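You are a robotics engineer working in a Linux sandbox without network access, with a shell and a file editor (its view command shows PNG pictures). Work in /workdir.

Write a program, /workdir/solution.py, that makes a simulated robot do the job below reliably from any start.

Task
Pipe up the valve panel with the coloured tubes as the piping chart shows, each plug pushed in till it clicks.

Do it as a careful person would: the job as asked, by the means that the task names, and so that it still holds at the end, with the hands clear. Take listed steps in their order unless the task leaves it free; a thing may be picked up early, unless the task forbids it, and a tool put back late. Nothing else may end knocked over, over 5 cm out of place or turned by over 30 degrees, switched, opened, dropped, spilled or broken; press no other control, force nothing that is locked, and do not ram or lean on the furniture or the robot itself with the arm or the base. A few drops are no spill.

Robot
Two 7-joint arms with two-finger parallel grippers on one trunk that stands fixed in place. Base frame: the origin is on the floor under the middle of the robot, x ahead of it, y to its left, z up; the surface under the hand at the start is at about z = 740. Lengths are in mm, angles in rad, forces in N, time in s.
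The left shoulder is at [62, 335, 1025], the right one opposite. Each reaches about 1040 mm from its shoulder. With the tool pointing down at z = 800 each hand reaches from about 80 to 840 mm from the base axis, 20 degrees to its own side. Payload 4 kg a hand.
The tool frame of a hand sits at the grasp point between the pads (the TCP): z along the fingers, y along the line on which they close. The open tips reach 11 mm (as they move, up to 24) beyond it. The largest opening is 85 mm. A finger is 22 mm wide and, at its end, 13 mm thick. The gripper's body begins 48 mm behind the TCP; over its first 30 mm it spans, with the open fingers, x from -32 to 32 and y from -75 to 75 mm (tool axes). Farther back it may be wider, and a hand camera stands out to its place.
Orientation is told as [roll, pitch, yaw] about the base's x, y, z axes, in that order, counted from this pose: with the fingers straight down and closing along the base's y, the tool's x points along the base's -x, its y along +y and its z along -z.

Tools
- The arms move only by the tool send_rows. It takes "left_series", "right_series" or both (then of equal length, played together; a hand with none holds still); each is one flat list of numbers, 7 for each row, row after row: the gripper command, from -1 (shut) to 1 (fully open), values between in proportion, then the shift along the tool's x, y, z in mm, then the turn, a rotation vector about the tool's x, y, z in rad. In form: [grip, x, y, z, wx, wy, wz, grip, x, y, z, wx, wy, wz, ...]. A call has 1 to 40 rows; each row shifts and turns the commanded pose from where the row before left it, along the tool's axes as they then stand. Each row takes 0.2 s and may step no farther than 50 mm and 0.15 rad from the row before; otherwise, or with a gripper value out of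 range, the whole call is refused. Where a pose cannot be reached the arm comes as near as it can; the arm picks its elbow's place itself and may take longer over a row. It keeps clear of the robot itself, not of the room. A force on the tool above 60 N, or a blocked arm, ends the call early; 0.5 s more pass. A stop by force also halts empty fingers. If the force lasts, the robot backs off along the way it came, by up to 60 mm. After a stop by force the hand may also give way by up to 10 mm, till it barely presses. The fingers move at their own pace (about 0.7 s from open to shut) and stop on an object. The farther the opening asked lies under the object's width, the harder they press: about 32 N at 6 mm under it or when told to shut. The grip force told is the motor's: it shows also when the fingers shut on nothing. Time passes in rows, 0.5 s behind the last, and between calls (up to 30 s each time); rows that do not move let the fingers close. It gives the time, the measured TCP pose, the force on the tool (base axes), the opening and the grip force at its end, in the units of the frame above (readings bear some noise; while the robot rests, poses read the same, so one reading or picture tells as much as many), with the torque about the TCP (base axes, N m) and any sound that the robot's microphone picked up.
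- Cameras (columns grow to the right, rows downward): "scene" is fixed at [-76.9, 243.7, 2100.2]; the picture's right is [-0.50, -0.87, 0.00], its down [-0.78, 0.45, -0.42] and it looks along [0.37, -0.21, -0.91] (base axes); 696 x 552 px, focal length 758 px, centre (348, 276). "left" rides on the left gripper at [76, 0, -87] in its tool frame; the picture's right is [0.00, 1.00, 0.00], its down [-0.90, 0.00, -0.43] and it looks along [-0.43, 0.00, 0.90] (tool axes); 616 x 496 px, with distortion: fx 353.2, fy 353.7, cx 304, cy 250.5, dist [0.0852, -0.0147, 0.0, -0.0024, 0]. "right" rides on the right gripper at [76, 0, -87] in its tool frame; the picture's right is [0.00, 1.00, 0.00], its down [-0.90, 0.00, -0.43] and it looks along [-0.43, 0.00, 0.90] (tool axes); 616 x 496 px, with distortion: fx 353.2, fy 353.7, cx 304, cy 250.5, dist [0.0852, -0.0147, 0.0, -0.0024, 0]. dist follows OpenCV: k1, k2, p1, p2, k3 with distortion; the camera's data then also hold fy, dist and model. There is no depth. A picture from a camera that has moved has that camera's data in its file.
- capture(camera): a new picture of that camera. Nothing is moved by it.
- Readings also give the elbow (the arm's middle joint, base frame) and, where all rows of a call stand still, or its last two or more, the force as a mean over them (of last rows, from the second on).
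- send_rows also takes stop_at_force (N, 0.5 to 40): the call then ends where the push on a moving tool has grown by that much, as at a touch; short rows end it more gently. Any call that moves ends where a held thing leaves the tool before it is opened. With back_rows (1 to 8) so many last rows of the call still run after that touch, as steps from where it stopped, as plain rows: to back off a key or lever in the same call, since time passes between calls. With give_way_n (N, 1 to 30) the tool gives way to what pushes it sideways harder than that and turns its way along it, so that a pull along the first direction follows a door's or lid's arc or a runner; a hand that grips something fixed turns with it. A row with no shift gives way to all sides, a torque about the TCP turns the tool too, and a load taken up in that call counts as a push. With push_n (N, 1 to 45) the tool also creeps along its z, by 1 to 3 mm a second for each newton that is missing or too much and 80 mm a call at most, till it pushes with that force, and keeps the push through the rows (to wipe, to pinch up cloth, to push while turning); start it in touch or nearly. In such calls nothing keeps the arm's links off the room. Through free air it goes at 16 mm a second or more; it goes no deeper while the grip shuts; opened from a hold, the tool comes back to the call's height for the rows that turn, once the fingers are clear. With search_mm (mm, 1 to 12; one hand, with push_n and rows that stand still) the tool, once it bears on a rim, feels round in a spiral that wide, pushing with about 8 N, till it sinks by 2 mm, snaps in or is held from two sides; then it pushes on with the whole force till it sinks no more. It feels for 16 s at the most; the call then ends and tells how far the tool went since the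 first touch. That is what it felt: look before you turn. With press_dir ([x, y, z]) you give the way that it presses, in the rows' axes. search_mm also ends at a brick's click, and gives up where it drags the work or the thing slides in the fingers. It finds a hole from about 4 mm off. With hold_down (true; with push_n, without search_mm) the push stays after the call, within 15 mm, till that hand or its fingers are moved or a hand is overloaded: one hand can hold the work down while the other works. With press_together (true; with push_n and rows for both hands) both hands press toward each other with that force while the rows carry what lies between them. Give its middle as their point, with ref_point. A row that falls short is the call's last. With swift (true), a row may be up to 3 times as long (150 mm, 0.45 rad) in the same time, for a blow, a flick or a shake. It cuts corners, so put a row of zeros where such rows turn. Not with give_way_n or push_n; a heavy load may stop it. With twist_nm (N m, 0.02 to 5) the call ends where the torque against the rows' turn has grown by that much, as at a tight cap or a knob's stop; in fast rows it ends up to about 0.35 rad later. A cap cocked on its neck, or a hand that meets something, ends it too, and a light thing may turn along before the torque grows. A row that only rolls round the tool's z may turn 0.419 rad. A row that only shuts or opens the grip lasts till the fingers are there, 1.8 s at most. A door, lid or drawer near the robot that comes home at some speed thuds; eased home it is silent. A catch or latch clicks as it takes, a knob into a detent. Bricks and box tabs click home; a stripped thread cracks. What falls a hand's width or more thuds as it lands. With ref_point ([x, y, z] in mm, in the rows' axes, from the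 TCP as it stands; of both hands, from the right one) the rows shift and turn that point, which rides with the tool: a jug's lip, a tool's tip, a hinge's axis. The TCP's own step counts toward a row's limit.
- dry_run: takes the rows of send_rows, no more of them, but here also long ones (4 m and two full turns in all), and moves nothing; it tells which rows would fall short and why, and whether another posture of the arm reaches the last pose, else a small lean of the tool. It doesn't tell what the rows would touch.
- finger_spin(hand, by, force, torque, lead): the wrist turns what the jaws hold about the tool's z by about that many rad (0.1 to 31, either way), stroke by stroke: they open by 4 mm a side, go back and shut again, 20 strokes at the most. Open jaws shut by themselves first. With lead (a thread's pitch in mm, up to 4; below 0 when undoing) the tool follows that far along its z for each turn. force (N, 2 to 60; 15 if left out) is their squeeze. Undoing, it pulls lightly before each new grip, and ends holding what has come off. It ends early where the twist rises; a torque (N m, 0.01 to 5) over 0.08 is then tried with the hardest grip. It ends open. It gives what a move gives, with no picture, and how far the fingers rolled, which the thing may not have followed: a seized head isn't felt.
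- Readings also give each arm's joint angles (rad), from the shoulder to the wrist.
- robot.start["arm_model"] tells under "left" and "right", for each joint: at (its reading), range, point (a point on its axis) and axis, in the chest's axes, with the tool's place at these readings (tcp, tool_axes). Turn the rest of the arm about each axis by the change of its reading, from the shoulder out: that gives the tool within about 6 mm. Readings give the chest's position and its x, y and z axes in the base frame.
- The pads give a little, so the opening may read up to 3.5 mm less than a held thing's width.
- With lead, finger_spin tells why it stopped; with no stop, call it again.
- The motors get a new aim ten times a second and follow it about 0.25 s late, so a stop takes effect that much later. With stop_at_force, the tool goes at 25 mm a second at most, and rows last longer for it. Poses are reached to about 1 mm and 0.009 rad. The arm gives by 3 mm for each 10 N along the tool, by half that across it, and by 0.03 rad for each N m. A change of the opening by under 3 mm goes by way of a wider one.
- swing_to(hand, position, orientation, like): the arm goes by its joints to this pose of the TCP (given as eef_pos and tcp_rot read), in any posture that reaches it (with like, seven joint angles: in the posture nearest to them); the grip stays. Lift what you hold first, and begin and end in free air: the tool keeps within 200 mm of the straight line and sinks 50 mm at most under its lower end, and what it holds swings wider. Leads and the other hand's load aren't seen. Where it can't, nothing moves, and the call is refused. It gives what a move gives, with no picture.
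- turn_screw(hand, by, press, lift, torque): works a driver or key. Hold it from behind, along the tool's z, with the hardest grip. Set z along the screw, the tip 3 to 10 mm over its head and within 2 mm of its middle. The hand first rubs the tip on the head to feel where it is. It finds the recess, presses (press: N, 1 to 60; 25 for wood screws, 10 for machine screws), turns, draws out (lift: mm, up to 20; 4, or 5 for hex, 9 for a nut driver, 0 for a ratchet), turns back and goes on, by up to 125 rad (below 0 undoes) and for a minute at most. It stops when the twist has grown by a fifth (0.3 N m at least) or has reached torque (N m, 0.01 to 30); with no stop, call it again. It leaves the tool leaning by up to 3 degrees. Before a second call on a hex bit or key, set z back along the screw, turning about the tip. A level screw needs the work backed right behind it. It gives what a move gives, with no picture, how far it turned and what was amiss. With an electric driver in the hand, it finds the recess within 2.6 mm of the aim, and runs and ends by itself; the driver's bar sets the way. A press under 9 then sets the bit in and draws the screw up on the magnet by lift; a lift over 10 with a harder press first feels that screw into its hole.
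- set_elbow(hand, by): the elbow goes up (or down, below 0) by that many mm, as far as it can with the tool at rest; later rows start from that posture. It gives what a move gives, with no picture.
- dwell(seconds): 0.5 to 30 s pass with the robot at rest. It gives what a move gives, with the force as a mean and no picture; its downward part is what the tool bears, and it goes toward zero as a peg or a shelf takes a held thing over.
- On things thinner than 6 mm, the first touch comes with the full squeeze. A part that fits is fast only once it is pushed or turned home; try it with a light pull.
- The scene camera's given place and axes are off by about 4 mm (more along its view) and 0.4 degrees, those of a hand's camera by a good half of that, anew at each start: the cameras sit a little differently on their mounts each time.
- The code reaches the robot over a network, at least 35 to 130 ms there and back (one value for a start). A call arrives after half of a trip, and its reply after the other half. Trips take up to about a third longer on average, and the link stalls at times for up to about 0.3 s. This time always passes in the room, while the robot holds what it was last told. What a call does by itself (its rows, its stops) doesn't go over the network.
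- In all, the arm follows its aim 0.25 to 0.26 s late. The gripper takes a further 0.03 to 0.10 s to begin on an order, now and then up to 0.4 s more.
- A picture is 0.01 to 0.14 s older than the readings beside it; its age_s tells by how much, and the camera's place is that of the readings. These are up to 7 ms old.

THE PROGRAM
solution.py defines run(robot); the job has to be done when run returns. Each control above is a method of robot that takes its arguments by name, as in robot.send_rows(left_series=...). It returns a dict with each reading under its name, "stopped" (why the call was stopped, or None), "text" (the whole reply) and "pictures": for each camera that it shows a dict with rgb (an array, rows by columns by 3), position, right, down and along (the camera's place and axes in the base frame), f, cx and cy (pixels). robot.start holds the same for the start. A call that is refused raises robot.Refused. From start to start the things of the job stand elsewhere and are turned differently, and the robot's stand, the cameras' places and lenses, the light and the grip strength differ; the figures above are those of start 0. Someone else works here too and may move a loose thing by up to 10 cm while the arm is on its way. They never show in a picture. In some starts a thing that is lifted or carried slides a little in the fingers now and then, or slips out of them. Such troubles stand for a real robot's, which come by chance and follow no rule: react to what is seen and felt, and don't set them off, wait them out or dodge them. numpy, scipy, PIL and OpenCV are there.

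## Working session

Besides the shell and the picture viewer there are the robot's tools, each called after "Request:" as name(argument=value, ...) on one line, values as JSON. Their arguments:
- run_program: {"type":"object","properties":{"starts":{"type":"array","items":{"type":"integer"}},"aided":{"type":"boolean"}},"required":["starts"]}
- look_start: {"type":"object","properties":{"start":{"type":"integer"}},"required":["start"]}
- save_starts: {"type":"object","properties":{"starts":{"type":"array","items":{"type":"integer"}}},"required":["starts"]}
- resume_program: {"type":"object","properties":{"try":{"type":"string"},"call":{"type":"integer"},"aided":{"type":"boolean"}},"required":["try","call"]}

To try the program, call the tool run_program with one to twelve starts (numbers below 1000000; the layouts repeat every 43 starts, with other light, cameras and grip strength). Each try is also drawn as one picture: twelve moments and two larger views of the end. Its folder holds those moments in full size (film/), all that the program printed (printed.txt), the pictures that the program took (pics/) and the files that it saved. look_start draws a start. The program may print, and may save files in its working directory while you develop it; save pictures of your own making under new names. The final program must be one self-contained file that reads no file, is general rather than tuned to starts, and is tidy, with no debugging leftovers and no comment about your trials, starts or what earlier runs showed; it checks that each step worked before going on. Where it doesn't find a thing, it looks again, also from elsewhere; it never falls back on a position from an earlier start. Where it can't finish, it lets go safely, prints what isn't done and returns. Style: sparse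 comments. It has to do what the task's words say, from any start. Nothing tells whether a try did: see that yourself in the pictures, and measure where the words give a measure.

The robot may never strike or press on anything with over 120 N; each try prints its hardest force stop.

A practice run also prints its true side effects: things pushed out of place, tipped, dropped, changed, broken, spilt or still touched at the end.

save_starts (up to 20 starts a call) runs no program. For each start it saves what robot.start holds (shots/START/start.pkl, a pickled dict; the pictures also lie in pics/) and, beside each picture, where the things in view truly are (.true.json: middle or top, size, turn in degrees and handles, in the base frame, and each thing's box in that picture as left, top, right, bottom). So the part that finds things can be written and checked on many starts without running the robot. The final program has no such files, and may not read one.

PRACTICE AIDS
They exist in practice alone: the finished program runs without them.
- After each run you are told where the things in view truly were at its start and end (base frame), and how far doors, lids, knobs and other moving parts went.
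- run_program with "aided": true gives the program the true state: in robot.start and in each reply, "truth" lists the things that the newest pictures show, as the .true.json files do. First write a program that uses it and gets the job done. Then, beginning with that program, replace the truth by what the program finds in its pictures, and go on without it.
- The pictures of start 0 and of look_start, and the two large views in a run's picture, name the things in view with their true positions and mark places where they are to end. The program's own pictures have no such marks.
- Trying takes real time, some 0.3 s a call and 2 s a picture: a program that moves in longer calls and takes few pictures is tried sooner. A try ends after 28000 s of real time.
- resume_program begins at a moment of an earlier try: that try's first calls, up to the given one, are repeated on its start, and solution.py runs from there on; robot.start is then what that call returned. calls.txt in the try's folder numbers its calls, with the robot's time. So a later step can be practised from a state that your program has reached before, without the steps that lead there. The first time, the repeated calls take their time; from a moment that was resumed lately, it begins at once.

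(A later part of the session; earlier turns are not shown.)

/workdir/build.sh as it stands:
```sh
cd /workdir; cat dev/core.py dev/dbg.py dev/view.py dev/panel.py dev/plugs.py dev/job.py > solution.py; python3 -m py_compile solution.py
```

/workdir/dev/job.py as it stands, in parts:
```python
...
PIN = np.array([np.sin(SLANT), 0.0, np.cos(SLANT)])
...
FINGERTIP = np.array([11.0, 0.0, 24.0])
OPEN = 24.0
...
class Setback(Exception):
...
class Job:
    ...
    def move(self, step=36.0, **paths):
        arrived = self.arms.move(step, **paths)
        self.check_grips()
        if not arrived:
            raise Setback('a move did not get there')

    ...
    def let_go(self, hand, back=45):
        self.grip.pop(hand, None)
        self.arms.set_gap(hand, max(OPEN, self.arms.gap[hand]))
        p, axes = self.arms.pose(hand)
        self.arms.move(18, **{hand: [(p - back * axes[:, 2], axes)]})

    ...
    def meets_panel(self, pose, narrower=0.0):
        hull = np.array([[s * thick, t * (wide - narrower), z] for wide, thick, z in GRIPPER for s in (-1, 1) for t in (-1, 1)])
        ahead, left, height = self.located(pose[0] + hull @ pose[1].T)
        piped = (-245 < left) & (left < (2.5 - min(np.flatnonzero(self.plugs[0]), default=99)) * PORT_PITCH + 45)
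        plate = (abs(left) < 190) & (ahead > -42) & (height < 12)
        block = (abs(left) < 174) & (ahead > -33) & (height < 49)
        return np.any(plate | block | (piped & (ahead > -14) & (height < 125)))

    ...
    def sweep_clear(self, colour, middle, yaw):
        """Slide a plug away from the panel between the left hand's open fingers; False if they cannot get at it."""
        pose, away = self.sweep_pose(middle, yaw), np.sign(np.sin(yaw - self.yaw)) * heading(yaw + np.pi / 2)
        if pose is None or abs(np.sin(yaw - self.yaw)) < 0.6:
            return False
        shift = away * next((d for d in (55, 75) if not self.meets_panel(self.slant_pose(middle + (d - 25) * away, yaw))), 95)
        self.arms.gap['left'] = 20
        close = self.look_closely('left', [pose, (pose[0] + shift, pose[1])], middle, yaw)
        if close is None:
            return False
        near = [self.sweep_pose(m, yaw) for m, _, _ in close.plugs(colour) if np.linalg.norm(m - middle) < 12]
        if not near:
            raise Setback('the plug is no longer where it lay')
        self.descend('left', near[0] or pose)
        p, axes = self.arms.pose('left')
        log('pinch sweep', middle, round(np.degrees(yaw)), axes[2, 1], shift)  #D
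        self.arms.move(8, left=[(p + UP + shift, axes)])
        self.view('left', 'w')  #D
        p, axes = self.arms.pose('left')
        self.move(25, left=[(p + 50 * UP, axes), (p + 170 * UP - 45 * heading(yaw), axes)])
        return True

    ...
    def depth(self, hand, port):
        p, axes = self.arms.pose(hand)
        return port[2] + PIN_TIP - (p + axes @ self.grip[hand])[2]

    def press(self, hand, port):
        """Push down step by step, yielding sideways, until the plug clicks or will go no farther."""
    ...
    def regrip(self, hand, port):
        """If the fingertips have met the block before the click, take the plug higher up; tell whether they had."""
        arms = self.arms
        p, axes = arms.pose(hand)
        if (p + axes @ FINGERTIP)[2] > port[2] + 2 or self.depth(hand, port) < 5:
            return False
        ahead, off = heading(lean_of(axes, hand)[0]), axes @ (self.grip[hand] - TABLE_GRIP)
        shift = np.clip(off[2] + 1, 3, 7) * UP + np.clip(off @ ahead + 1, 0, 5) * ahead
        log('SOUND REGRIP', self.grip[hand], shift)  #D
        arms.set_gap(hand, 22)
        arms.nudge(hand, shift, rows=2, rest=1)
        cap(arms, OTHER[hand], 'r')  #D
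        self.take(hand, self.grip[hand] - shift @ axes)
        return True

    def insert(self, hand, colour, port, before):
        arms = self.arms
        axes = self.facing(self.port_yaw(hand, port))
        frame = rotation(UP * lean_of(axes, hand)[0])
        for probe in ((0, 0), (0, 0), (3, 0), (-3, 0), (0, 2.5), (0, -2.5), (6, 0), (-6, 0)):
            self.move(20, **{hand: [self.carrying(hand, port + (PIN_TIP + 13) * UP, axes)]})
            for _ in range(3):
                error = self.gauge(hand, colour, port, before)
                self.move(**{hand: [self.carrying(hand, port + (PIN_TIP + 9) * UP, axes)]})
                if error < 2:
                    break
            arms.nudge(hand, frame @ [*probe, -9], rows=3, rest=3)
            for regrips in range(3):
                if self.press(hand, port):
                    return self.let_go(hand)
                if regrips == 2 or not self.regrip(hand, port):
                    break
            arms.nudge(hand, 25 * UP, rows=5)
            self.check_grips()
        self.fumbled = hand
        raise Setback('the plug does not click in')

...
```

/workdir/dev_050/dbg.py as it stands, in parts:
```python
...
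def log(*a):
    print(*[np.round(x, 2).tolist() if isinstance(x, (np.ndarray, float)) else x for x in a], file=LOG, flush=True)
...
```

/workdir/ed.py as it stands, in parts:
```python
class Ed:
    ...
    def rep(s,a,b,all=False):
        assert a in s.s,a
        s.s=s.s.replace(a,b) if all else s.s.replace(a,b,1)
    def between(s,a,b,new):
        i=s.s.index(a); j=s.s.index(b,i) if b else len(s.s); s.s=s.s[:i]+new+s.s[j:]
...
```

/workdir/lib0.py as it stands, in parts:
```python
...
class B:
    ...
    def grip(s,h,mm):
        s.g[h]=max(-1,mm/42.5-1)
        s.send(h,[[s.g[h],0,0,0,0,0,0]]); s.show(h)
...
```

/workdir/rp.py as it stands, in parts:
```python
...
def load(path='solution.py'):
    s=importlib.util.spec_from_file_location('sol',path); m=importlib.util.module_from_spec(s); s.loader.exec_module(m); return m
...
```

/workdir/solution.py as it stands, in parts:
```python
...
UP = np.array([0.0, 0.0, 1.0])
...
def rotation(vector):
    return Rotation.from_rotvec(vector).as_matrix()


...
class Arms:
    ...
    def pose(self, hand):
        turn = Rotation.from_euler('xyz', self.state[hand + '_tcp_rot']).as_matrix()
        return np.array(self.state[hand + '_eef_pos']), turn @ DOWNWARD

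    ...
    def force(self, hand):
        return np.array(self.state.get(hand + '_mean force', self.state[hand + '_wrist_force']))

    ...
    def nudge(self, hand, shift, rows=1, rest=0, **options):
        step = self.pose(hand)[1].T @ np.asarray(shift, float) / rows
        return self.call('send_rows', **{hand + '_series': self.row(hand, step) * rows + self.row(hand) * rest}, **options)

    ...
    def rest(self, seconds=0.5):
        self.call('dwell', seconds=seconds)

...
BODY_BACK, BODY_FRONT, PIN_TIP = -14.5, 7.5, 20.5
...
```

View /workdir/v/b.png

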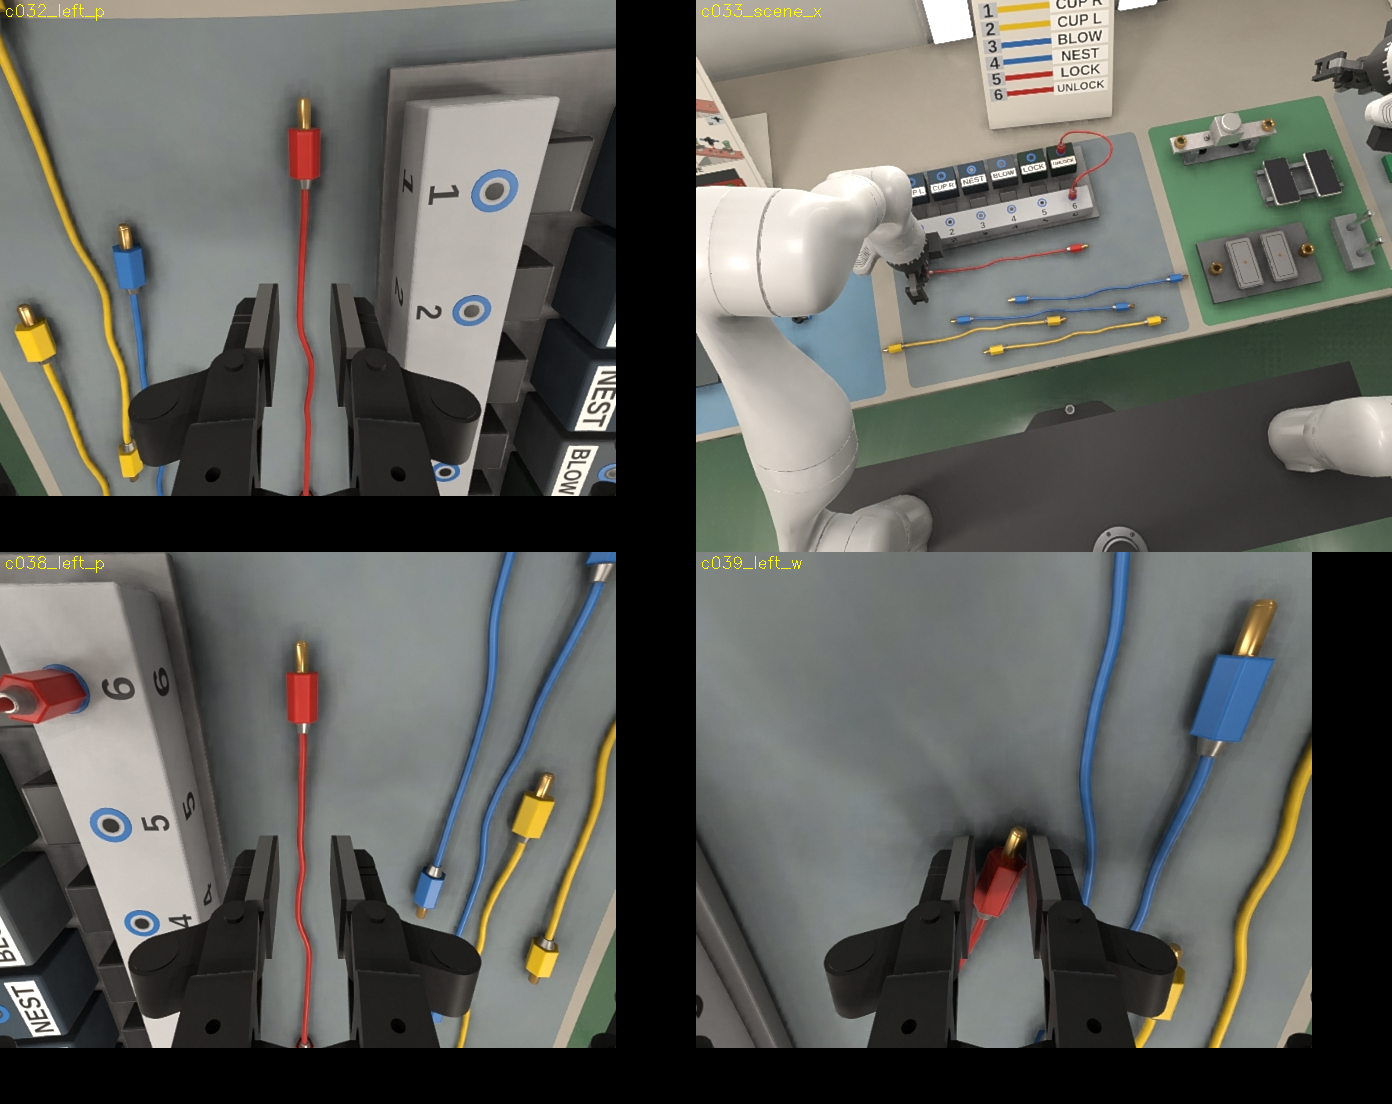

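View /workdir/v/a.png

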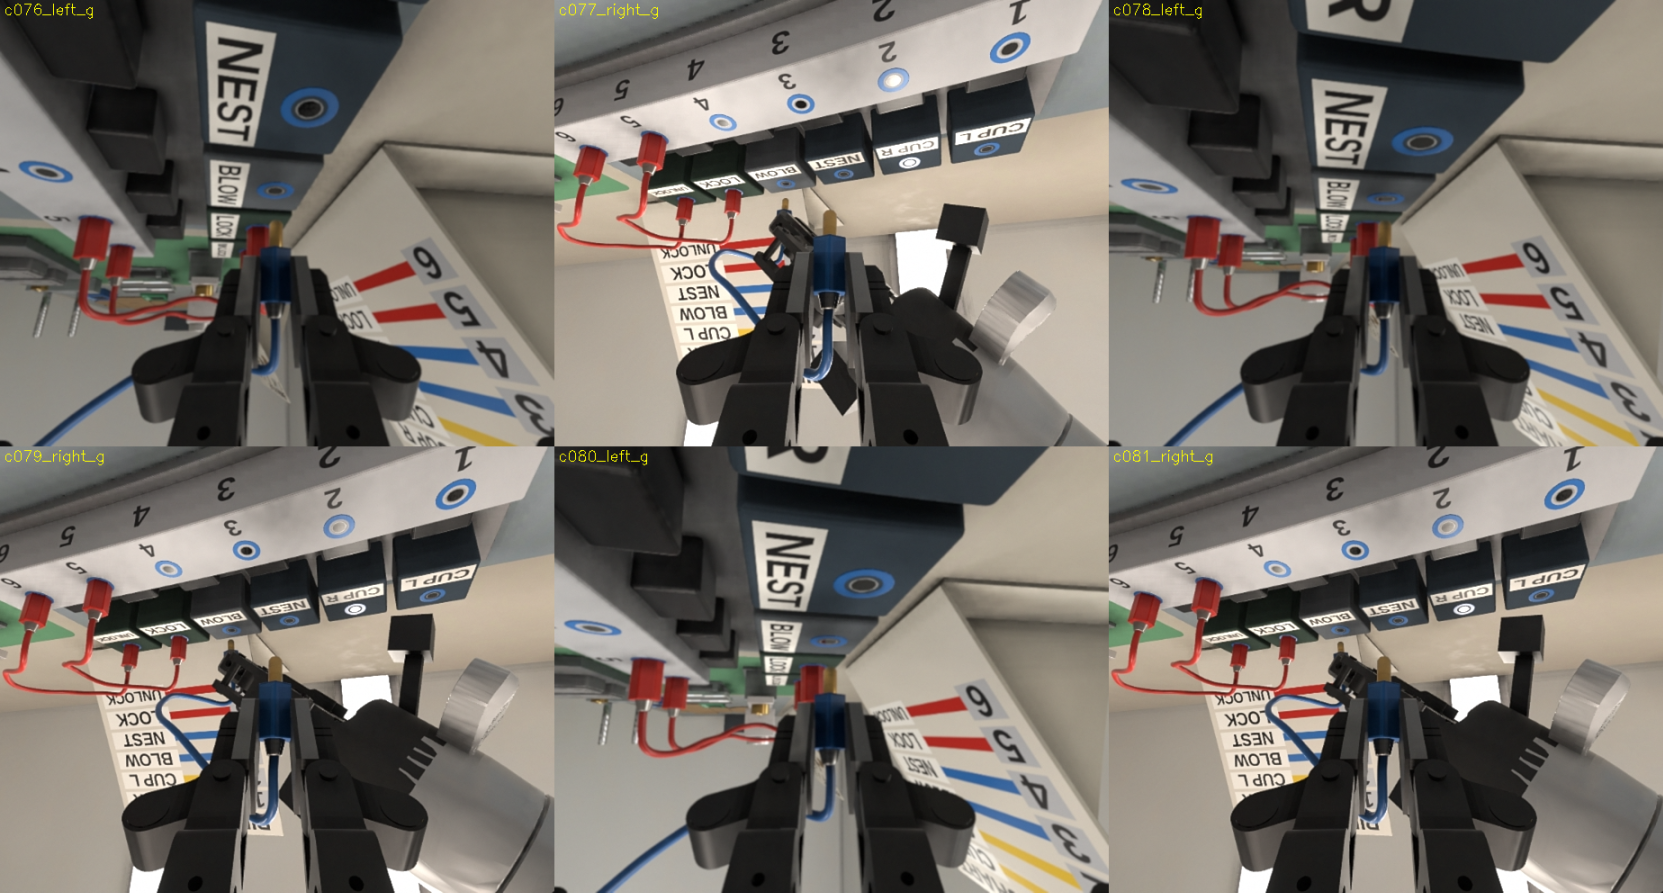

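```bash
cd /workdir && sed -n 1,40p dev/plugs.py | grep -n -E "^[A-Z_]+ ?=|^[A-Z_, ]+ ="; for r in 052_start268 052_start278 052_start284; do echo "## $r"; grep -E "gauge|INSERT|tip \[0, 0" runs/$r/log.txt | awk '/tip \[0, 0/{printf "%s ", $4; next}/^gauge/{g=$0; sub(/.*grip/,"grip",g); sub(/\[\[.*/,"",g); printf "\n%s ", g; next}{printf "%s", $0}' | grep INSERT | tr -d ']' | cut -c1-170; echo; done
```

```text
4:BODY_BACK, BODY_FRONT, PIN_TIP = -14.5, 7.5, 20.5
5:BODY_RADIUS, PIN_RADIUS, COLLAR_RADIUS = 7.1, 3.0, 4.2
6:LYING_Z = TABLE_Z + 6.5
7:COLOURS = ('red', 'blue', 'yellow')
## 052_start268
grip [-0.71, -0.43, 26.06 turn 1  -0.3 -1.5 -2.9 -5.1 -6.6 -7.2 -6.9 -11.8 INSERT left ['snap'
grip [5.64, -0.17, 24.95 turn 4  -0.6 -2.5 -3.6 -5.6 -6.6 -7.7 -9.1 -12.9 INSERT right ['snap'
grip [-0.74, -0.32, 28.93 turn -2  0.1 -3.0 -2.7 -7.5 -7.6 -8.1 -9.0 -9.5 -13.3 INSERT left ['snap'
grip [4.66, -0.81, 22.72 turn 3  0.9 -1.9 -3.6 -5.7 -7.1 -7.1 -7.9 -12.6 INSERT right ['snap'
grip [0.38, 0.03, 27.14 turn 2  -1.6 -5.0 -4.6 -4.4 -7.3 -8.7 -8.4 -8.8 -13.3 INSERT left ['snap'
grip [3.48, 0.21, 24.59 turn 2  1.7 -0.9 -3.0 -5.0 -6.0 -7.5 -7.8 -10.0 -11.7 INSERT right ['snap'
grip [-0.48, 0.6, 27.2 turn -5  -0.2 -1.1 -3.5 -7.1 -7.4 -8.0 -9.0 -12.3 INSERT left ['snap'
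grip [3.36, -1.96, 23.57 turn 5  -0.8 -1.7 -3.8 -6.1 -7.8 -7.8 -8.1 -12.9 INSERT right ['snap'
grip [-0.76, -0.81, 27.03 turn 2  0.2 -3.0 -5.0 -6.4 -7.1 -8.1 -9.5 -12.5 INSERT left ['snap'
grip [1.87, -0.27, 25.08 turn -5  -0.4 -2.1 -2.9 -5.6 -6.1 -8.8 -9.6 -9.3 -9.6 -13.7 INSERT right ['snap'
grip [2.74, 0.11, 24.42 turn -1  0.1 -3.5 -4.7 -7.5 -7.8 -9.5 -10.2 -11.4 -13.6 INSERT left ['snap'
grip [3.71, 0.23, 24.79 turn 2  3.1 0.6 -2.5 -2.9 -4.1 -7.4 -6.0 -7.2 -10.8 INSERT right ['snap'

## 052_start278
grip [-0.02, -0.94, 26.94 turn 3  -1.2 -3.6 -3.7 -3.2 -6.9 -7.3 -6.8 -7.7 -8.0 -12.2 INSERT left ['snap'
grip [3.45, -0.75, 27.48 turn 0  -0.1 -2.2 -3.7 -6.5 -7.2 -8.0 -10.6 -12.0 INSERT right ['snap'
grip [-2.8, 0.51, 29.03 turn 0  -0.4 -3.0 -3.8 -5.8 -6.1 -6.6 -7.9 -8.3 -12.8 INSERT left ['snap'
grip [3.12, -0.99, 26.58 turn 0  -0.9 -2.1 -3.8 -5.4 -7.6 -8.4 -9.5 -13.6 INSERT right ['snap'
grip [-0.14, -0.07, 27.89 turn 4  -0.1 -1.7 -3.5 -3.0 -6.3 -6.3 -6.5 -7.0 -7.3 -7.6 -7.9 INSERT left [
grip [-0.73, 0.47, 27.72 turn 4  -0.6 -2.6 -3.3 -3.4 -3.8 -6.3 -6.4 -6.6 -5.7 -6.8 -7.1 INSERT left [
grip [-1.53, 0.94, 27.13 turn 5  1.0 1.0 1.0 0.9 0.9 INSERT left [
grip [1.14, 0.26, 27.92 turn 10  -1.2 -1.3 -1.3 -1.3 INSERT left [
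grip [-0.12, 0.27, 28.34 turn 3  -1.1 -2.6 -4.0 -5.1 -7.0 -7.0 -7.1 -7.1 -8.7 -9.0 -8.9 INSERT left [
grip [0.13, 0.26, 27.56 turn 8  0.6 -2.4 -3.8 -4.2 -5.7 -5.7 -5.9 -7.7 -8.2 -7.8 INSERT left [
grip [0.84, -0.64, 26.64 turn 9  -0.6 -0.7 -0.7 -0.7 INSERT left [
grip [-0.41, -0.38, 25.61 turn 5  2.5 2.0 1.9 1.5 1.4 INSERT left [
grip [0.5, -1.35, 26.79 turn 5  -0.2 -1.3 -4.7 -5.4 -7.0 -7.4 -7.8 -8.3 -12.3 INSERT left ['snap'
grip [2.73, -0.28, 24.97 turn 8  1.3 -0.9 -4.8 -6.7 -5.6 -6.4 -7.6 -11.5 INSERT right ['snap'
grip [0.33, 0.21, 27.69 turn 6  -0.1 -1.3 -3.8 -3.2 -5.7 -7.4 -7.9 -9.0 -8.3 -13.3 INSERT left ['snap'
grip [4.49, 0.58, 25.98 turn -1  -1.3 -3.7 -5.8 -8.4 -9.0 -9.9 -11.2 -14.0 INSERT right ['snap'
grip [1.11, -0.51, 26.25 turn 3  -0.7 -2.1 -3.9 -3.3 -7.5 -7.8 -7.4 -10.7 INSERT left ['snap'
grip [2.11, -1.43, 26.53 turn -3  0.4 -1.9 -3.2 -4.7 -5.2 -6.5 -8.1 -10.4 -11.4 INSERT right ['snap'
grip [1.8, -1.74, 27.01 turn 0  1.2 -1.4 -2.3 -5.9 -6.0 -5.3 -8.3 -11.4 INSERT left ['snap'
grip [6.76, 1.14, 23.15 turn 6  -0.6 -2.3 -5.2 -7.2 -6.6 -8.5 -7.6 -11.5 INSERT right ['snap'

## 052_start284
grip [-0.27, -0.01, 26.58 turn 3  0.5 -1.2 -3.7 -6.4 -6.3 -7.1 -7.1 -8.3 -12.0 INSERT left ['snap'
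grip [4.63, 0.5, 24.68 turn 2  -0.0 -2.5 -3.6 -5.8 -5.4 -8.6 -11.6 INSERT right ['snap'
grip [-0.5, -0.88, 27.81 turn -2  0.5 -2.8 -3.8 -5.9 -7.6 -7.7 -8.1 -8.1 -12.5 INSERT left ['snap'
grip [4.18, -0.45, 29.85 turn 1  -1.9 -3.0 -4.8 -8.3 -8.2 -8.1 -10.8 -13.1 INSERT right ['snap'
grip [-0.5, 1.39, 28.78 turn 0  -1.0 -1.7 -3.9 -4.4 -7.7 -7.6 -8.2 -8.4 -12.7 INSERT left ['snap'
grip [2.74, 0.46, 25.04 turn 3  1.8 -1.2 -3.4 -5.8 -6.8 -6.6 -7.6 -11.9 INSERT right ['snap'
grip [-0.63, 1.31, 25.63 turn 1  0.7 -1.8 -2.4 -4.6 -4.6 -6.5 -7.7 -7.9 -11.7 INSERT left ['snap'
grip [4.45, -0.01, 26.54 turn 2  0.7 -1.7 -2.7 -4.0 -7.7 -8.5 -8.7 -11.4 INSERT right ['snap'
grip [0.23, 1.05, 26.85 turn 0  -1.1 -3.3 -4.1 -6.5 -6.6 -8.7 -8.6 -11.8 INSERT left ['snap'
grip [3.07, -0.46, 26.45 turn -1  -1.8 -2.5 -3.9 -6.3 -6.7 -7.9 -8.8 -12.3 INSERT right ['snap'
grip [1.04, 0.52, 28.76 turn 1  -0.5 -2.0 -3.6 -4.4 -7.9 -8.7 -8.7 -10.2 -13.0 INSERT left ['snap'
grip [3.64, -0.33, 26.23 turn -2  -0.3 -1.3 -3.4 -4.9 -6.5 -6.6 -8.4 -8.1 -11.9 INSERT right ['snap'
```

```bash
cd /workdir && python3 - <<'E'
import pickle,cv2,numpy as np
ims=[]
for n in (77,79,81,83,85,87,89,91,93,95,97,111):
    d=pickle.load(open(f'runs/052_start278/c{n:03d}_right_g.pkl','rb'))
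    im=d['pictures']['right']['rgb'][...,::-1]
    c=im[175:285,210:320]
    c=cv2.resize(c,None,fx=3.6,fy=3.6,interpolation=cv2.INTER_CUBIC)
    c=(255*(c/255.)**0.7).astype(np.uint8)
    cv2.putText(c,str(n),(4,16),0,.55,(0,255,255),1)
    ims.append(c)
cv2.imwrite('v/a.png',np.vstack([np.hstack(ims[i:i+4]) for i in (0,4,8)]))
E
```

```text
(no output)
```

View /workdir/v/a.png

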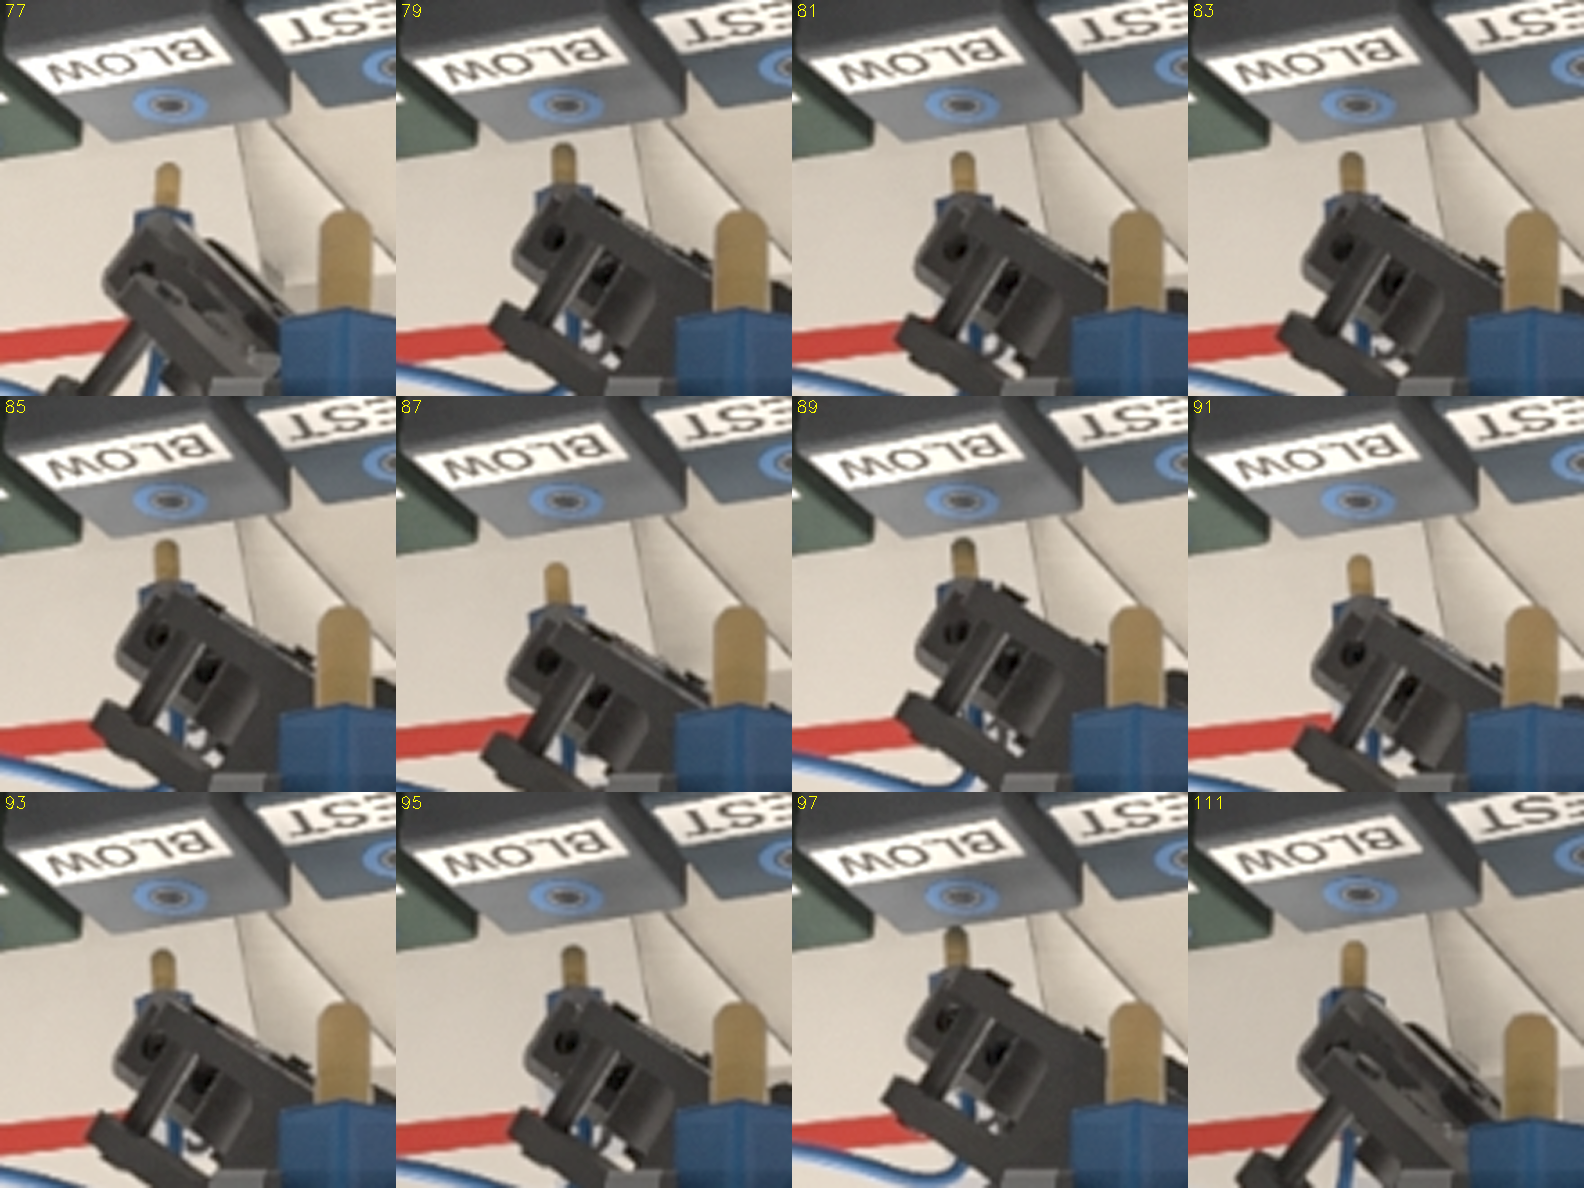

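```bash
cd /workdir && python3 - <<'E'
import re,glob,numpy as np
res={'left':[],'right':[]}
fails=[]
for f in sorted(glob.glob('runs/05[012]_start*/log.txt')):
    L=open(f).read().split('\n')
    seq=[]
    for i,l in enumerate(L):
        if l.startswith('   tip'):
            m=re.search(r'F \[([^\]]*)\]',L[i-1])
            if m: seq.append((float(l.split(',')[-1].strip(' ]')),[float(x) for x in m.group(1).split(',')]))
        if l.startswith('INSERT'):
            h=l.split()[1]
            if 'snap' in l and len(seq)>1: res[h].append((seq[-2][1][2],seq[-1][1][2],seq[-2][0],f))
            elif seq: fails.append((f[5:18],h,seq[-1]))
            seq=[]
for h in res:
    a=np.array([r[:3] for r in res[h]])
    print(h,len(a),np.percentile(a[:,0],[0,5,25,50,75,90,95,99,100]).round(1),np.percentile(a[:,1],[0,50,100]).round(1))
for x in fails: print(x)
E
grep -n "def nudge" -A22 dev/core.py
```

```text
left 143 [ 8.9  9.9 10.5 11.2 11.8 12.3 12.5 15.3 18.7] [ 8.7  9.5 16.9]
right 143 [ 8.6  9.5 10.5 11.2 11.7 12.1 12.4 12.8 13.1] [ 8.7  9.5 12.3]
('050_start218/', 'right', (0.2, [-1.42, -0.68, 9.42]))
('050_start243/', 'left', (-0.6, [-1.3, 0.72, 11.15]))
('051_start227/', 'left', (-2.0, [0.86, -0.96, 10.05]))
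('051_start230/', 'right', (1.8, [-1.58, -0.98, 11.38]))
('051_start241/', 'left', (-8.6, [-1.17, 0.92, 19.11]))
('052_start278/', 'left', (-7.9, [0.04, -0.45, 19.88]))
('052_start278/', 'left', (-7.1, [0.23, 0.3, 19.66]))
('052_start278/', 'left', (0.9, [-1.1, 0.94, 10.24]))
('052_start278/', 'left', (-1.3, [-1.21, 1.45, 10.53]))
('052_start278/', 'left', (-8.9, [-1.4, 2.1, 20.56]))
('052_start278/', 'left', (-7.8, [-1.06, 1.63, 19.41]))
('052_start278/', 'left', (-0.7, [-0.18, -0.63, 10.45]))
('052_start278/', 'left', (1.4, [-0.79, 0.39, 10.66]))
150:    def nudge(self, hand, shift, rows=1, rest=0, **options):
151-        step = self.pose(hand)[1].T @ np.asarray(shift, float) / rows
152-        return self.call('send_rows', **{hand + '_series': self.row(hand, step) * rows + self.row(hand) * rest}, **options)
153-
154-    def set_gap(self, hand, gap):
155-        self.gap[hand] = gap
156-        self.call('send_rows', **{hand + '_series': self.row(hand)})
157-
158-    def rest(self, seconds=0.5):
159-        self.call('dwell', seconds=seconds)
160-
161-    def swing(self, hand, p, axes, like):
162-        angles = Rotation.from_matrix(axes @ DOWNWARD).as_euler('xyz')
163-        try:
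164-            self.call('swing_to', hand=hand, position=p.tolist(), orientation=angles.tolist(), like=like)
165-        except self.robot.Refused:
166-            return False
167-        return self.is_at(hand, p, axes)
```

```bash
cd /workdir && python3 - <<'E'
import re,glob,numpy as np
rows=[]
for f in sorted(glob.glob('runs/0[345]*_start*/log.txt')):
    L=open(f).read().split('\n')
    seq=[];tube=None;g=None
    for i,l in enumerate(L):
        if l.startswith('=== TUBE'): tube=l.split()[2]
        if l.startswith('gauge'): g=re.search(r'grip (\[[^\]]*\])',l); g=g and g.group(1); t=re.search(r'turn (-?\d+)',l); t=t and t.group(1)
        if l.startswith('   tip'):
            m=re.search(r' [lr] \[([^\]]*)\] \[(-?\d+), (-?\d+)\] F \[([^\]]*)\]',L[i-1])
            if m: seq.append((l.split(',')[-1].strip(' ]'),int(m.group(2)),int(m.group(3)),float(m.group(4).split(',')[2]),float(m.group(1).split(',')[2])))
        if l.startswith('INSERT'):
            h=l.split()[1]
            if len(seq)>1 and seq[0][2]>=49: rows.append((h,seq[0][2],seq[0][1],tube,'snap' in l,max(s[3] for s in seq),seq[-1][0],seq[-1][4],seq[-1][2],g,t,f[5:18]))
            seq=[]
for r in sorted(rows): print(*r)
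E
```

```text
left 51 -82 1 True 18.78 -12.6 810.9 53 [0.18, 0.52, 27.93] 1 043_start56/l
left 52 -78 6 True 12.38 -11.0 811.1 52 [-0.86, -1.46, 26.58] 2 051_start220/
left 53 -79 3 False 10.66 1.4 822.7 54 [-0.41, -0.38, 25.61] 5 052_start278/
left 53 -78 3 False 10.24 0.9 822.2 54 [-1.53, 0.94, 27.13] 5 052_start278/
left 53 -78 3 False 10.45 -0.7 822.2 54 [0.84, -0.64, 26.64] 9 052_start278/
left 53 -78 3 False 10.53 -1.3 822.6 54 [1.14, 0.26, 27.92] 10 052_start278/
left 53 -78 3 False 19.41 -7.8 814.8 54 [0.13, 0.26, 27.56] 8 052_start278/
left 53 -78 3 False 19.66 -7.1 814.9 55 [-0.73, 0.47, 27.72] 4 052_start278/
left 53 -78 3 False 19.88 -7.9 814.6 55 [-0.14, -0.07, 27.89] 4 052_start278/
left 53 -78 3 False 20.56 -8.9 814.1 54 [-0.12, 0.27, 28.34] 3 052_start278/
left 53 -77 6 True 10.54 -11.3 813.6 54 [1.46, -2.34, 29.14] 9 044_start70/l
left 54 -76 3 True 18.72 -12.1 810.6 55 [-0.38, -0.94, 28.99] -1 051_start232/
right 51 -22 6 True 12.77 -9.7 811.5 52 [1.8, 3.31, 21.54] 7 050_start243/
right 51 -17 6 True 12.92 -14.0 810.7 52 [3.3, -1.38, 25.28] 7 039_start31/l
right 53 -19 5 True 12.6 -11.7 815.7 54 [6.86, -0.24, 25.92] 7 051_start233/
right 64 -22 5 True 10.72 -11.9 807.2 65 [3.73, -0.57, 21.87] 19 045_start98/l
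right 64 -7 2 False 9.65 3.0 818.5 65 [-0.74, -1.98, 23.06] 1 044_start65/l
right 64 -7 2 False 10.67 -3.8 814.6 65 [-0.57, -2.24, 29.31] 4 044_start65/l
right 64 -7 2 False 11.33 3.0 818.9 65 [-1.5, -1.64, 25.45] 12 044_start65/l
right 64 -7 2 False 20.71 -6.9 811.4 66 [0.07, -0.73, 28.38] 4 044_start65/l
right 65 -7 2 False 9.89 5.1 819.6 65 [-1.79, -1.64, 22.8] 20 044_start65/l
right 65 -7 2 False 11.51 2.5 817.4 65 [-1.06, -1.49, 22.53] 17 044_start65/l
right 66 -16 5 True 13.26 -9.6 809.1 67 [2.74, -1.2, 24.87] 26 044_start65/l
```

```bash
cd /workdir && cat dev/core.py; cat dev/inject2.py; cat ed.py
```

```text
"""Pipes up the valve panel.

For each tube, the left hand lifts one plug and the right hand takes the other as it hangs. The left plug goes into
its valve and the right one into its numbered port, each watched by both hand cameras and pushed until it clicks.
"""
import numpy as np
import cv2
from scipy import ndimage, optimize
from scipy.spatial.transform import Rotation

UP = np.array([0.0, 0.0, 1.0])
DOWNWARD = np.diag([-1.0, 1.0, -1.0])
SLANT = np.radians(45)
MID_YAW = {'left': np.radians(-205), 'right': np.radians(-120)}
OTHER = {'left': 'right', 'right': 'left'}


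def unit(v):
    return np.asarray(v, float) / np.linalg.norm(v)


def wrap(angle):
    return (angle + np.pi) % (2 * np.pi) - np.pi


def rotation(vector):
    return Rotation.from_rotvec(vector).as_matrix()


def rotvec(matrix):
    return Rotation.from_matrix(matrix).as_rotvec()


def heading(angle):
    return np.array([np.cos(angle), np.sin(angle), 0.0])


def leaning(yaw, tilt):
    """Tool axes; with tilt > 0 the fingers point toward yaw and the camera is underneath."""
    return rotation(UP * yaw) @ rotation([0, -tilt, 0]) @ DOWNWARD


def lean_of(axes, hand):
    """Yaw and tilt of tool axes, the yaw counted within the span that the hand's wrist can turn through."""
    yaw = np.arctan2(-axes[0, 1], axes[1, 1])
    return MID_YAW[hand] + wrap(yaw - MID_YAW[hand]), np.arctan2(axes[:, 2] @ heading(yaw), -axes[2, 2])


def sweep(hand, poses):
    """Key poses that lead from the first pose through the others, turning the way the wrist allows."""
    keys = []
    for (p0, axes0), (p1, axes1) in zip(poses, poses[1:]):
        a, b = np.array(lean_of(axes0, hand)), np.array(lean_of(axes1, hand))
        rolled = max(abs(axes0[2, 1]), abs(axes1[2, 1])) > 0.4
        n = 1 if rolled else int(np.ceil(max(1, abs(b - a).max() / 0.5)))
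        keys += [(p0 + (p1 - p0) * i / n, leaning(*(a + (b - a) * i / n))) for i in range(1, n)] + [(p1, axes1)]
    return keys


def angle_between(axes, others):
    return np.linalg.norm(rotvec(axes.T @ others))


def aligned(axes, pin, direction):
    """The tool axes turned as little as possible so that pin (tool frame) points along direction."""
    now = axes @ pin
    hinge = np.cross(now, direction)
    return rotation(hinge / max(np.linalg.norm(hinge), 1e-9) * np.arccos(np.clip(now @ direction, -1, 1))) @ axes


class Arms:
    def __init__(self, robot):
        self.robot = robot
        self.state = robot.start
        self.gap = {hand: self.opening(hand) for hand in OTHER}
        self.sounds = []

    def call(self, tool, **arguments):
        self.state = getattr(self.robot, tool)(**arguments)
        self.sounds += [line for line in self.state['text'].splitlines() if line.startswith('heard')]
        return self.state

    def heard(self, sound):
        """How often this sound has been heard so far."""
        return sum(line.count(sound) for line in self.sounds)

    def pose(self, hand):
        turn = Rotation.from_euler('xyz', self.state[hand + '_tcp_rot']).as_matrix()
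        return np.array(self.state[hand + '_eef_pos']), turn @ DOWNWARD

    def opening(self, hand):
        return self.state[hand + '_opening']

    def force(self, hand):
        return np.array(self.state.get(hand + '_mean force', self.state[hand + '_wrist_force']))

    def row(self, hand, shift=(0, 0, 0), turn=(0, 0, 0)):
        return [float(v) for v in (min(1, self.gap[hand] / 42.5 - 1), *shift, *turn)]

    def plan(self, paths, step, turn):
        """Rows that lead one hand or both through their poses in step, easing in and out."""
        legs = {}
        for hand, poses in paths.items():
            keys = [self.pose(hand)] + sweep(hand, [self.pose(hand)] + list(poses))
            cost = [max(np.linalg.norm(b[0] - a[0]) / step, angle_between(a[1], b[1]) / turn, 1e-3)
                    for a, b in zip(keys, keys[1:])]
            legs[hand] = keys, np.r_[0, np.cumsum(cost)]
        longest = max(marks[-1] for _, marks in legs.values())
        n = int(np.ceil(longest)) + (4 if longest > 1 else 0)
        pace = np.minimum(1, np.minimum(np.arange(n) + 0.5, n - 0.5 - np.arange(n)) / 4)
        series = {}
        for hand, (keys, marks) in legs.items():
            here, series[hand + '_series'] = keys[0], []
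            for at in np.cumsum(pace) / pace.sum() * marks[-1]:
                i = min(np.searchsorted(marks, at), len(keys) - 1)
                f = (at - marks[i - 1]) / (marks[i] - marks[i - 1])
                (p0, a0), (p1, a1) = keys[i - 1], keys[i]
                p, axes = p0 + (p1 - p0) * f, a0 @ rotation(rotvec(a0.T @ a1) * f)
                series[hand + '_series'] += self.row(hand, here[1].T @ (p - here[0]), rotvec(here[1].T @ axes))
                here = p, axes
        return series

    def can_reach(self, **paths):
        try:
            self.dry = self.robot.dry_run(**self.plan(paths, 90, 0.35))['text']  #D
            return 'every row is in reach' in self.dry  #D
            return 'every row is in reach' in self.robot.dry_run(**self.plan(paths, 90, 0.35))['text']
        except self.robot.Refused:
            self.dry = 'refused'  #D
            return False

    def can_visit(self, hand, poses):
        """Whether the hand can follow these poses and stop at each of them."""
        return all(self.can_reach(**{hand: poses[:n]}) for n in range(len(poses), 0, -1))

    def move(self, step=36.0, **paths):
        """Move if the whole way is in reach; tell whether the hands have arrived."""
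        if not self.can_reach(**paths):
            return False
        series = self.plan(paths, step, min(0.125, step / 220))
        for i in range(0, max(map(len, series.values())), 280):
            if self.call('send_rows', **{name: rows[i:i + 280] for name, rows in series.items()})['stopped']:
                return False
        return all(self.is_at(hand, *poses[-1]) for hand, poses in paths.items())

    def is_at(self, hand, p, axes):
        here = self.pose(hand)
        return np.linalg.norm(here[0] - p) < 10 and angle_between(here[1], axes) < 0.06

    def nudge(self, hand, shift, rows=1, rest=0, **options):
        step = self.pose(hand)[1].T @ np.asarray(shift, float) / rows
        return self.call('send_rows', **{hand + '_series': self.row(hand, step) * rows + self.row(hand) * rest}, **options)

    def set_gap(self, hand, gap):
        self.gap[hand] = gap
        self.call('send_rows', **{hand + '_series': self.row(hand)})

    def rest(self, seconds=0.5):
        self.call('dwell', seconds=seconds)

    def swing(self, hand, p, axes, like):
        angles = Rotation.from_matrix(axes @ DOWNWARD).as_euler('xyz')
        try:
            self.call('swing_to', hand=hand, position=p.tolist(), orientation=angles.tolist(), like=like)
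        except self.robot.Refused:
            return False
        return self.is_at(hand, p, axes)


_descend, _bring, _connect, _beside = Job.descend, Job.bring, Job.connect, beside
COUNT = [0]
def descend(self, hand, pose):
    if COUNT[0] == 1 and self.arms.gap[hand] == OPEN:
        COUNT[0] += 0.5
        _descend(self, hand, (pose[0] + 4.5 * (pose[1] @ PIN), pose[1]))
        self.arms.nudge(hand, 4 * UP, rest=1)
    else:
        _descend(self, hand, pose)
def beside(middle, axes, behind, above=0, aside=0):
    return _beside(middle, axes, behind, above - 5 * (COUNT[0] == 2), aside)
def bring(self, front, rear):
    if COUNT[0] == 3:
        COUNT[0] += 0.5
        self.ports += [7, -6, 0]
    _bring(self, front, rear)
def connect(self, column):
    COUNT[0] = int(COUNT[0]) + 1
    if COUNT[0] > 3: raise Setback('test over')
    _connect(self, column)
Job.descend, Job.bring, Job.connect = descend, bring, connect
class Ed:
    def __init__(s,p): s.p='/workdir/dev/'+p; s.s=open(s.p).read()
    def rep(s,a,b,all=False):
        assert a in s.s,a
        s.s=s.s.replace(a,b) if all else s.s.replace(a,b,1)
    def between(s,a,b,new):
        i=s.s.index(a); j=s.s.index(b,i) if b else len(s.s); s.s=s.s[:i]+new+s.s[j:]
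    def __enter__(s): return s
    def __exit__(s,t,*a):
        if t is None: open(s.p,'w').write(s.s)
```

```bash
cd /workdir && python3 - <<'E'
from ed import Ed
with Ed('job.py') as e:
    e.rep("""        self.arms.gap['left'] = 20
        close =""","""        self.arms.gap['left'] = 20 if self.meets_panel(pose) else OPEN
        close =""")
    e.rep("""        if (p + axes @ FINGERTIP)[2] > port[2] + 2 or self.depth(hand, port) < 5:
            return False""","""        if (p + axes @ FINGERTIP)[2] > port[2] + 2:
            return False""")
    e.rep("""    def insert(self, hand, colour, port, before):""","""    def rock(self, hand, port, angle):
        \"\"\"Lean the hand farther by this angle about the port's mouth, to free a pin that has jammed at a tilt.\"\"\"
        p, axes = self.arms.pose(hand)
        turn = rotation(-angle * axes[:, 1])
        log('SOUND ROCK', angle, self.arms.force(hand))  #D
        self.move(8, **{hand: [(port + turn @ (p - port), turn @ axes)]})
        self.arms.rest()

    def insert(self, hand, colour, port, before):""")
    e.between("""            for regrips in range(3):""","""            arms.nudge(hand, 25 * UP, rows=5)""","""            way = 1 if self.pin[hand][0] < PIN[0] - 0.02 else -1
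            for angle in (0.1 * way, -0.18 * way, None):
                if self.press(hand, port):
                    return self.let_go(hand)
                if angle is None or self.depth(hand, port) < 5:
                    break
                if not self.regrip(hand, port):
                    self.rock(hand, port, angle)
""")
E
cat > dev/inject3.py <<'E'


_gauge, _connect = Job.gauge, Job.connect
COUNT = [0]
def gauge(self, hand, colour, port, before):
    old = self.pin[hand]
    self.grip[hand] = self.grip[hand] + PIN_TIP * (old - PIN)
    self.pin[hand] = PIN
    error = _gauge(self, hand, colour, port, before)
    tip = self.grip[hand] + PIN_TIP * self.pin[hand]
    self.pin[hand] = rotation([0, {1: 0.17, 2: -0.17, 3: 0.14}[COUNT[0]], 0]) @ PIN
    self.grip[hand] = tip - PIN_TIP * self.pin[hand]
    return error + 25 * np.linalg.norm(old - self.pin[hand])
def connect(self, column):
    COUNT[0] += 1
    if COUNT[0] > 3: raise Setback('test over')
    _connect(self, column)
Job.gauge, Job.connect = gauge, connect
E
sh build.sh && cat dev/inject3.py >> solution.py && python3 -m py_compile solution.py
```

```text
(no output)
```

Request:
run_program(starts=[278,261])

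```text
start 278: the program ran to its end; ended at 609 s after 522 calls; force stops 0; side effects: none; picture: runs/053_start278/film.png
truly, at the start (base frame, mm): yellow tube middle [295.0, -47.0, 743.0]; yellow plug middle [294.0, 96.0, 746.0], turned -107.0 degrees; yellow plug middle [296.0, -191.0, 746.0], turned -120.0 degrees; yellow tube middle [351.0, 54.0, 743.0]; yellow plug middle [359.0, 197.0, 746.0], turned -111.0 degrees; yellow plug middle [342.0, -89.0, 746.0], turned -124.0 degrees; blue tube middle [384.0, -29.0, 743.0]; blue plug middle [373.0, 114.0, 746.0], turned -125.0 degrees; blue plug middle [395.0, -172.0, 746.0], turned -63.0 degrees; blue tube middle [429.0, 83.0, 743.0]; blue plug middle [439.0, 226.0, 746.0], turned -133.0 degrees; blue plug middle [419.0, -60.0, 746.0], turned -71.0 degrees; red tube middle [437.0, -92.0, 743.0]; red plug middle [446.0, 51.0, 746.0], turned -109.0 degrees; red plug middle [427.0, -235.0, 746.0], turned -149.0 degrees; red tube middle [465.0, -29.0, 743.0]
truly, at the end (base frame, mm): yellow tube middle [295.0, -47.0, 743.0]; yellow plug middle [294.0, 96.0, 746.0], turned -107.0 degrees; yellow plug middle [296.0, -191.0, 746.0], turned -120.0 degrees; yellow tube middle [351.0, 54.0, 743.0]; yellow plug middle [359.0, 197.0, 746.0], turned -111.0 degrees; yellow plug middle [342.0, -89.0, 746.0], turned -126.0 degrees; blue tube middle [381.0, -29.0, 743.0]; blue plug middle [367.0, 114.0, 746.0], turned 67.0 degrees; blue plug middle [395.0, -172.0, 746.0], turned 42.0 degrees; blue tube middle [587.0, -65.0, 821.0]; blue plug middle [635.0, -59.0, 793.0], turned -80.0 degrees; blue plug middle [541.0, -5.0, 793.0], turned -99.0 degrees; red tube middle [599.0, -211.0, 828.0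]; red plug middle [546.0, -173.0, 793.0], turned 72.0 degrees; red plug middle [638.0, -171.0, 793.0], turned 72.0 degrees; red tube middle [602.0, -152.0, 825.0]
stopped: test over
not done: the tubes of ports 1, 2, 4

start 261: the program ran to its end; ended at 706 s after 594 calls; force stops 0; side effects: none; picture: runs/053_start261/film.png
truly, at the start (base frame, mm): yellow tube middle [304.0, -8.0, 743.0]; yellow plug middle [307.0, 135.0, 746.0], turned -109.0 degrees; yellow plug middle [300.0, -152.0, 746.0], turned -122.0 degrees; yellow tube middle [346.0, 163.0, 743.0]; yellow plug middle [347.0, 307.0, 746.0], turned 63.0 degrees; yellow plug middle [337.0, 20.0, 746.0], turned -175.0 degrees; blue tube middle [377.0, -67.0, 743.0]; blue plug middle [387.0, 76.0, 746.0], turned -133.0 degrees; blue plug middle [368.0, -210.0, 746.0], turned -71.0 degrees; blue tube middle [354.0, 39.0, 743.0]; blue plug middle [372.0, 182.0, 746.0], turned -130.0 degrees; blue plug middle [336.0, -103.0, 746.0], turned -95.0 degrees; red tube middle [464.0, -88.0, 743.0]; red plug middle [429.0, 51.0, 746.0], turned -88.0 degrees; red plug middle [499.0, -228.0, 746.0], turned -108.0 degrees; red tube middle [465.0, 96.0, 743.0]
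truly, at the end (base frame, mm): yellow tube middle [304.0, -8.0, 743.0]; yellow plug middle [307.0, 135.0, 746.0], turned -109.0 degrees; yellow plug middle [300.0, -152.0, 746.0], turned -122.0 degrees; yellow tube middle [346.0, 163.0, 743.0]; yellow plug middle [347.0, 307.0, 746.0], turned 63.0 degrees; yellow plug middle [337.0, 20.0, 746.0], turned -175.0 degrees; blue tube middle [589.0, 53.0, 821.0]; blue plug middle [636.0, 58.0, 793.0], turned -79.0 degrees; blue plug middle [543.0, 113.0, 793.0], turned -92.0 degrees; blue tube middle [350.0, 40.0, 743.0]; blue plug middle [371.0, 181.0, 746.0], turned -116.0 degrees; blue plug middle [336.0, -103.0, 746.0], turned -60.0 degrees; red tube middle [601.0, -92.0, 831.0]; red plug middle [546.0, -55.0, 793.0], turned 75.0 degrees; red plug middle [638.0, -54.0, 793.0], turned 102.0 degrees; red tube middle [600.0, -37.0, 831.0]
red tube, attempt 1: the fingers came down on something
stopped: test over
not done: the tubes of ports 1, 2, 4
```

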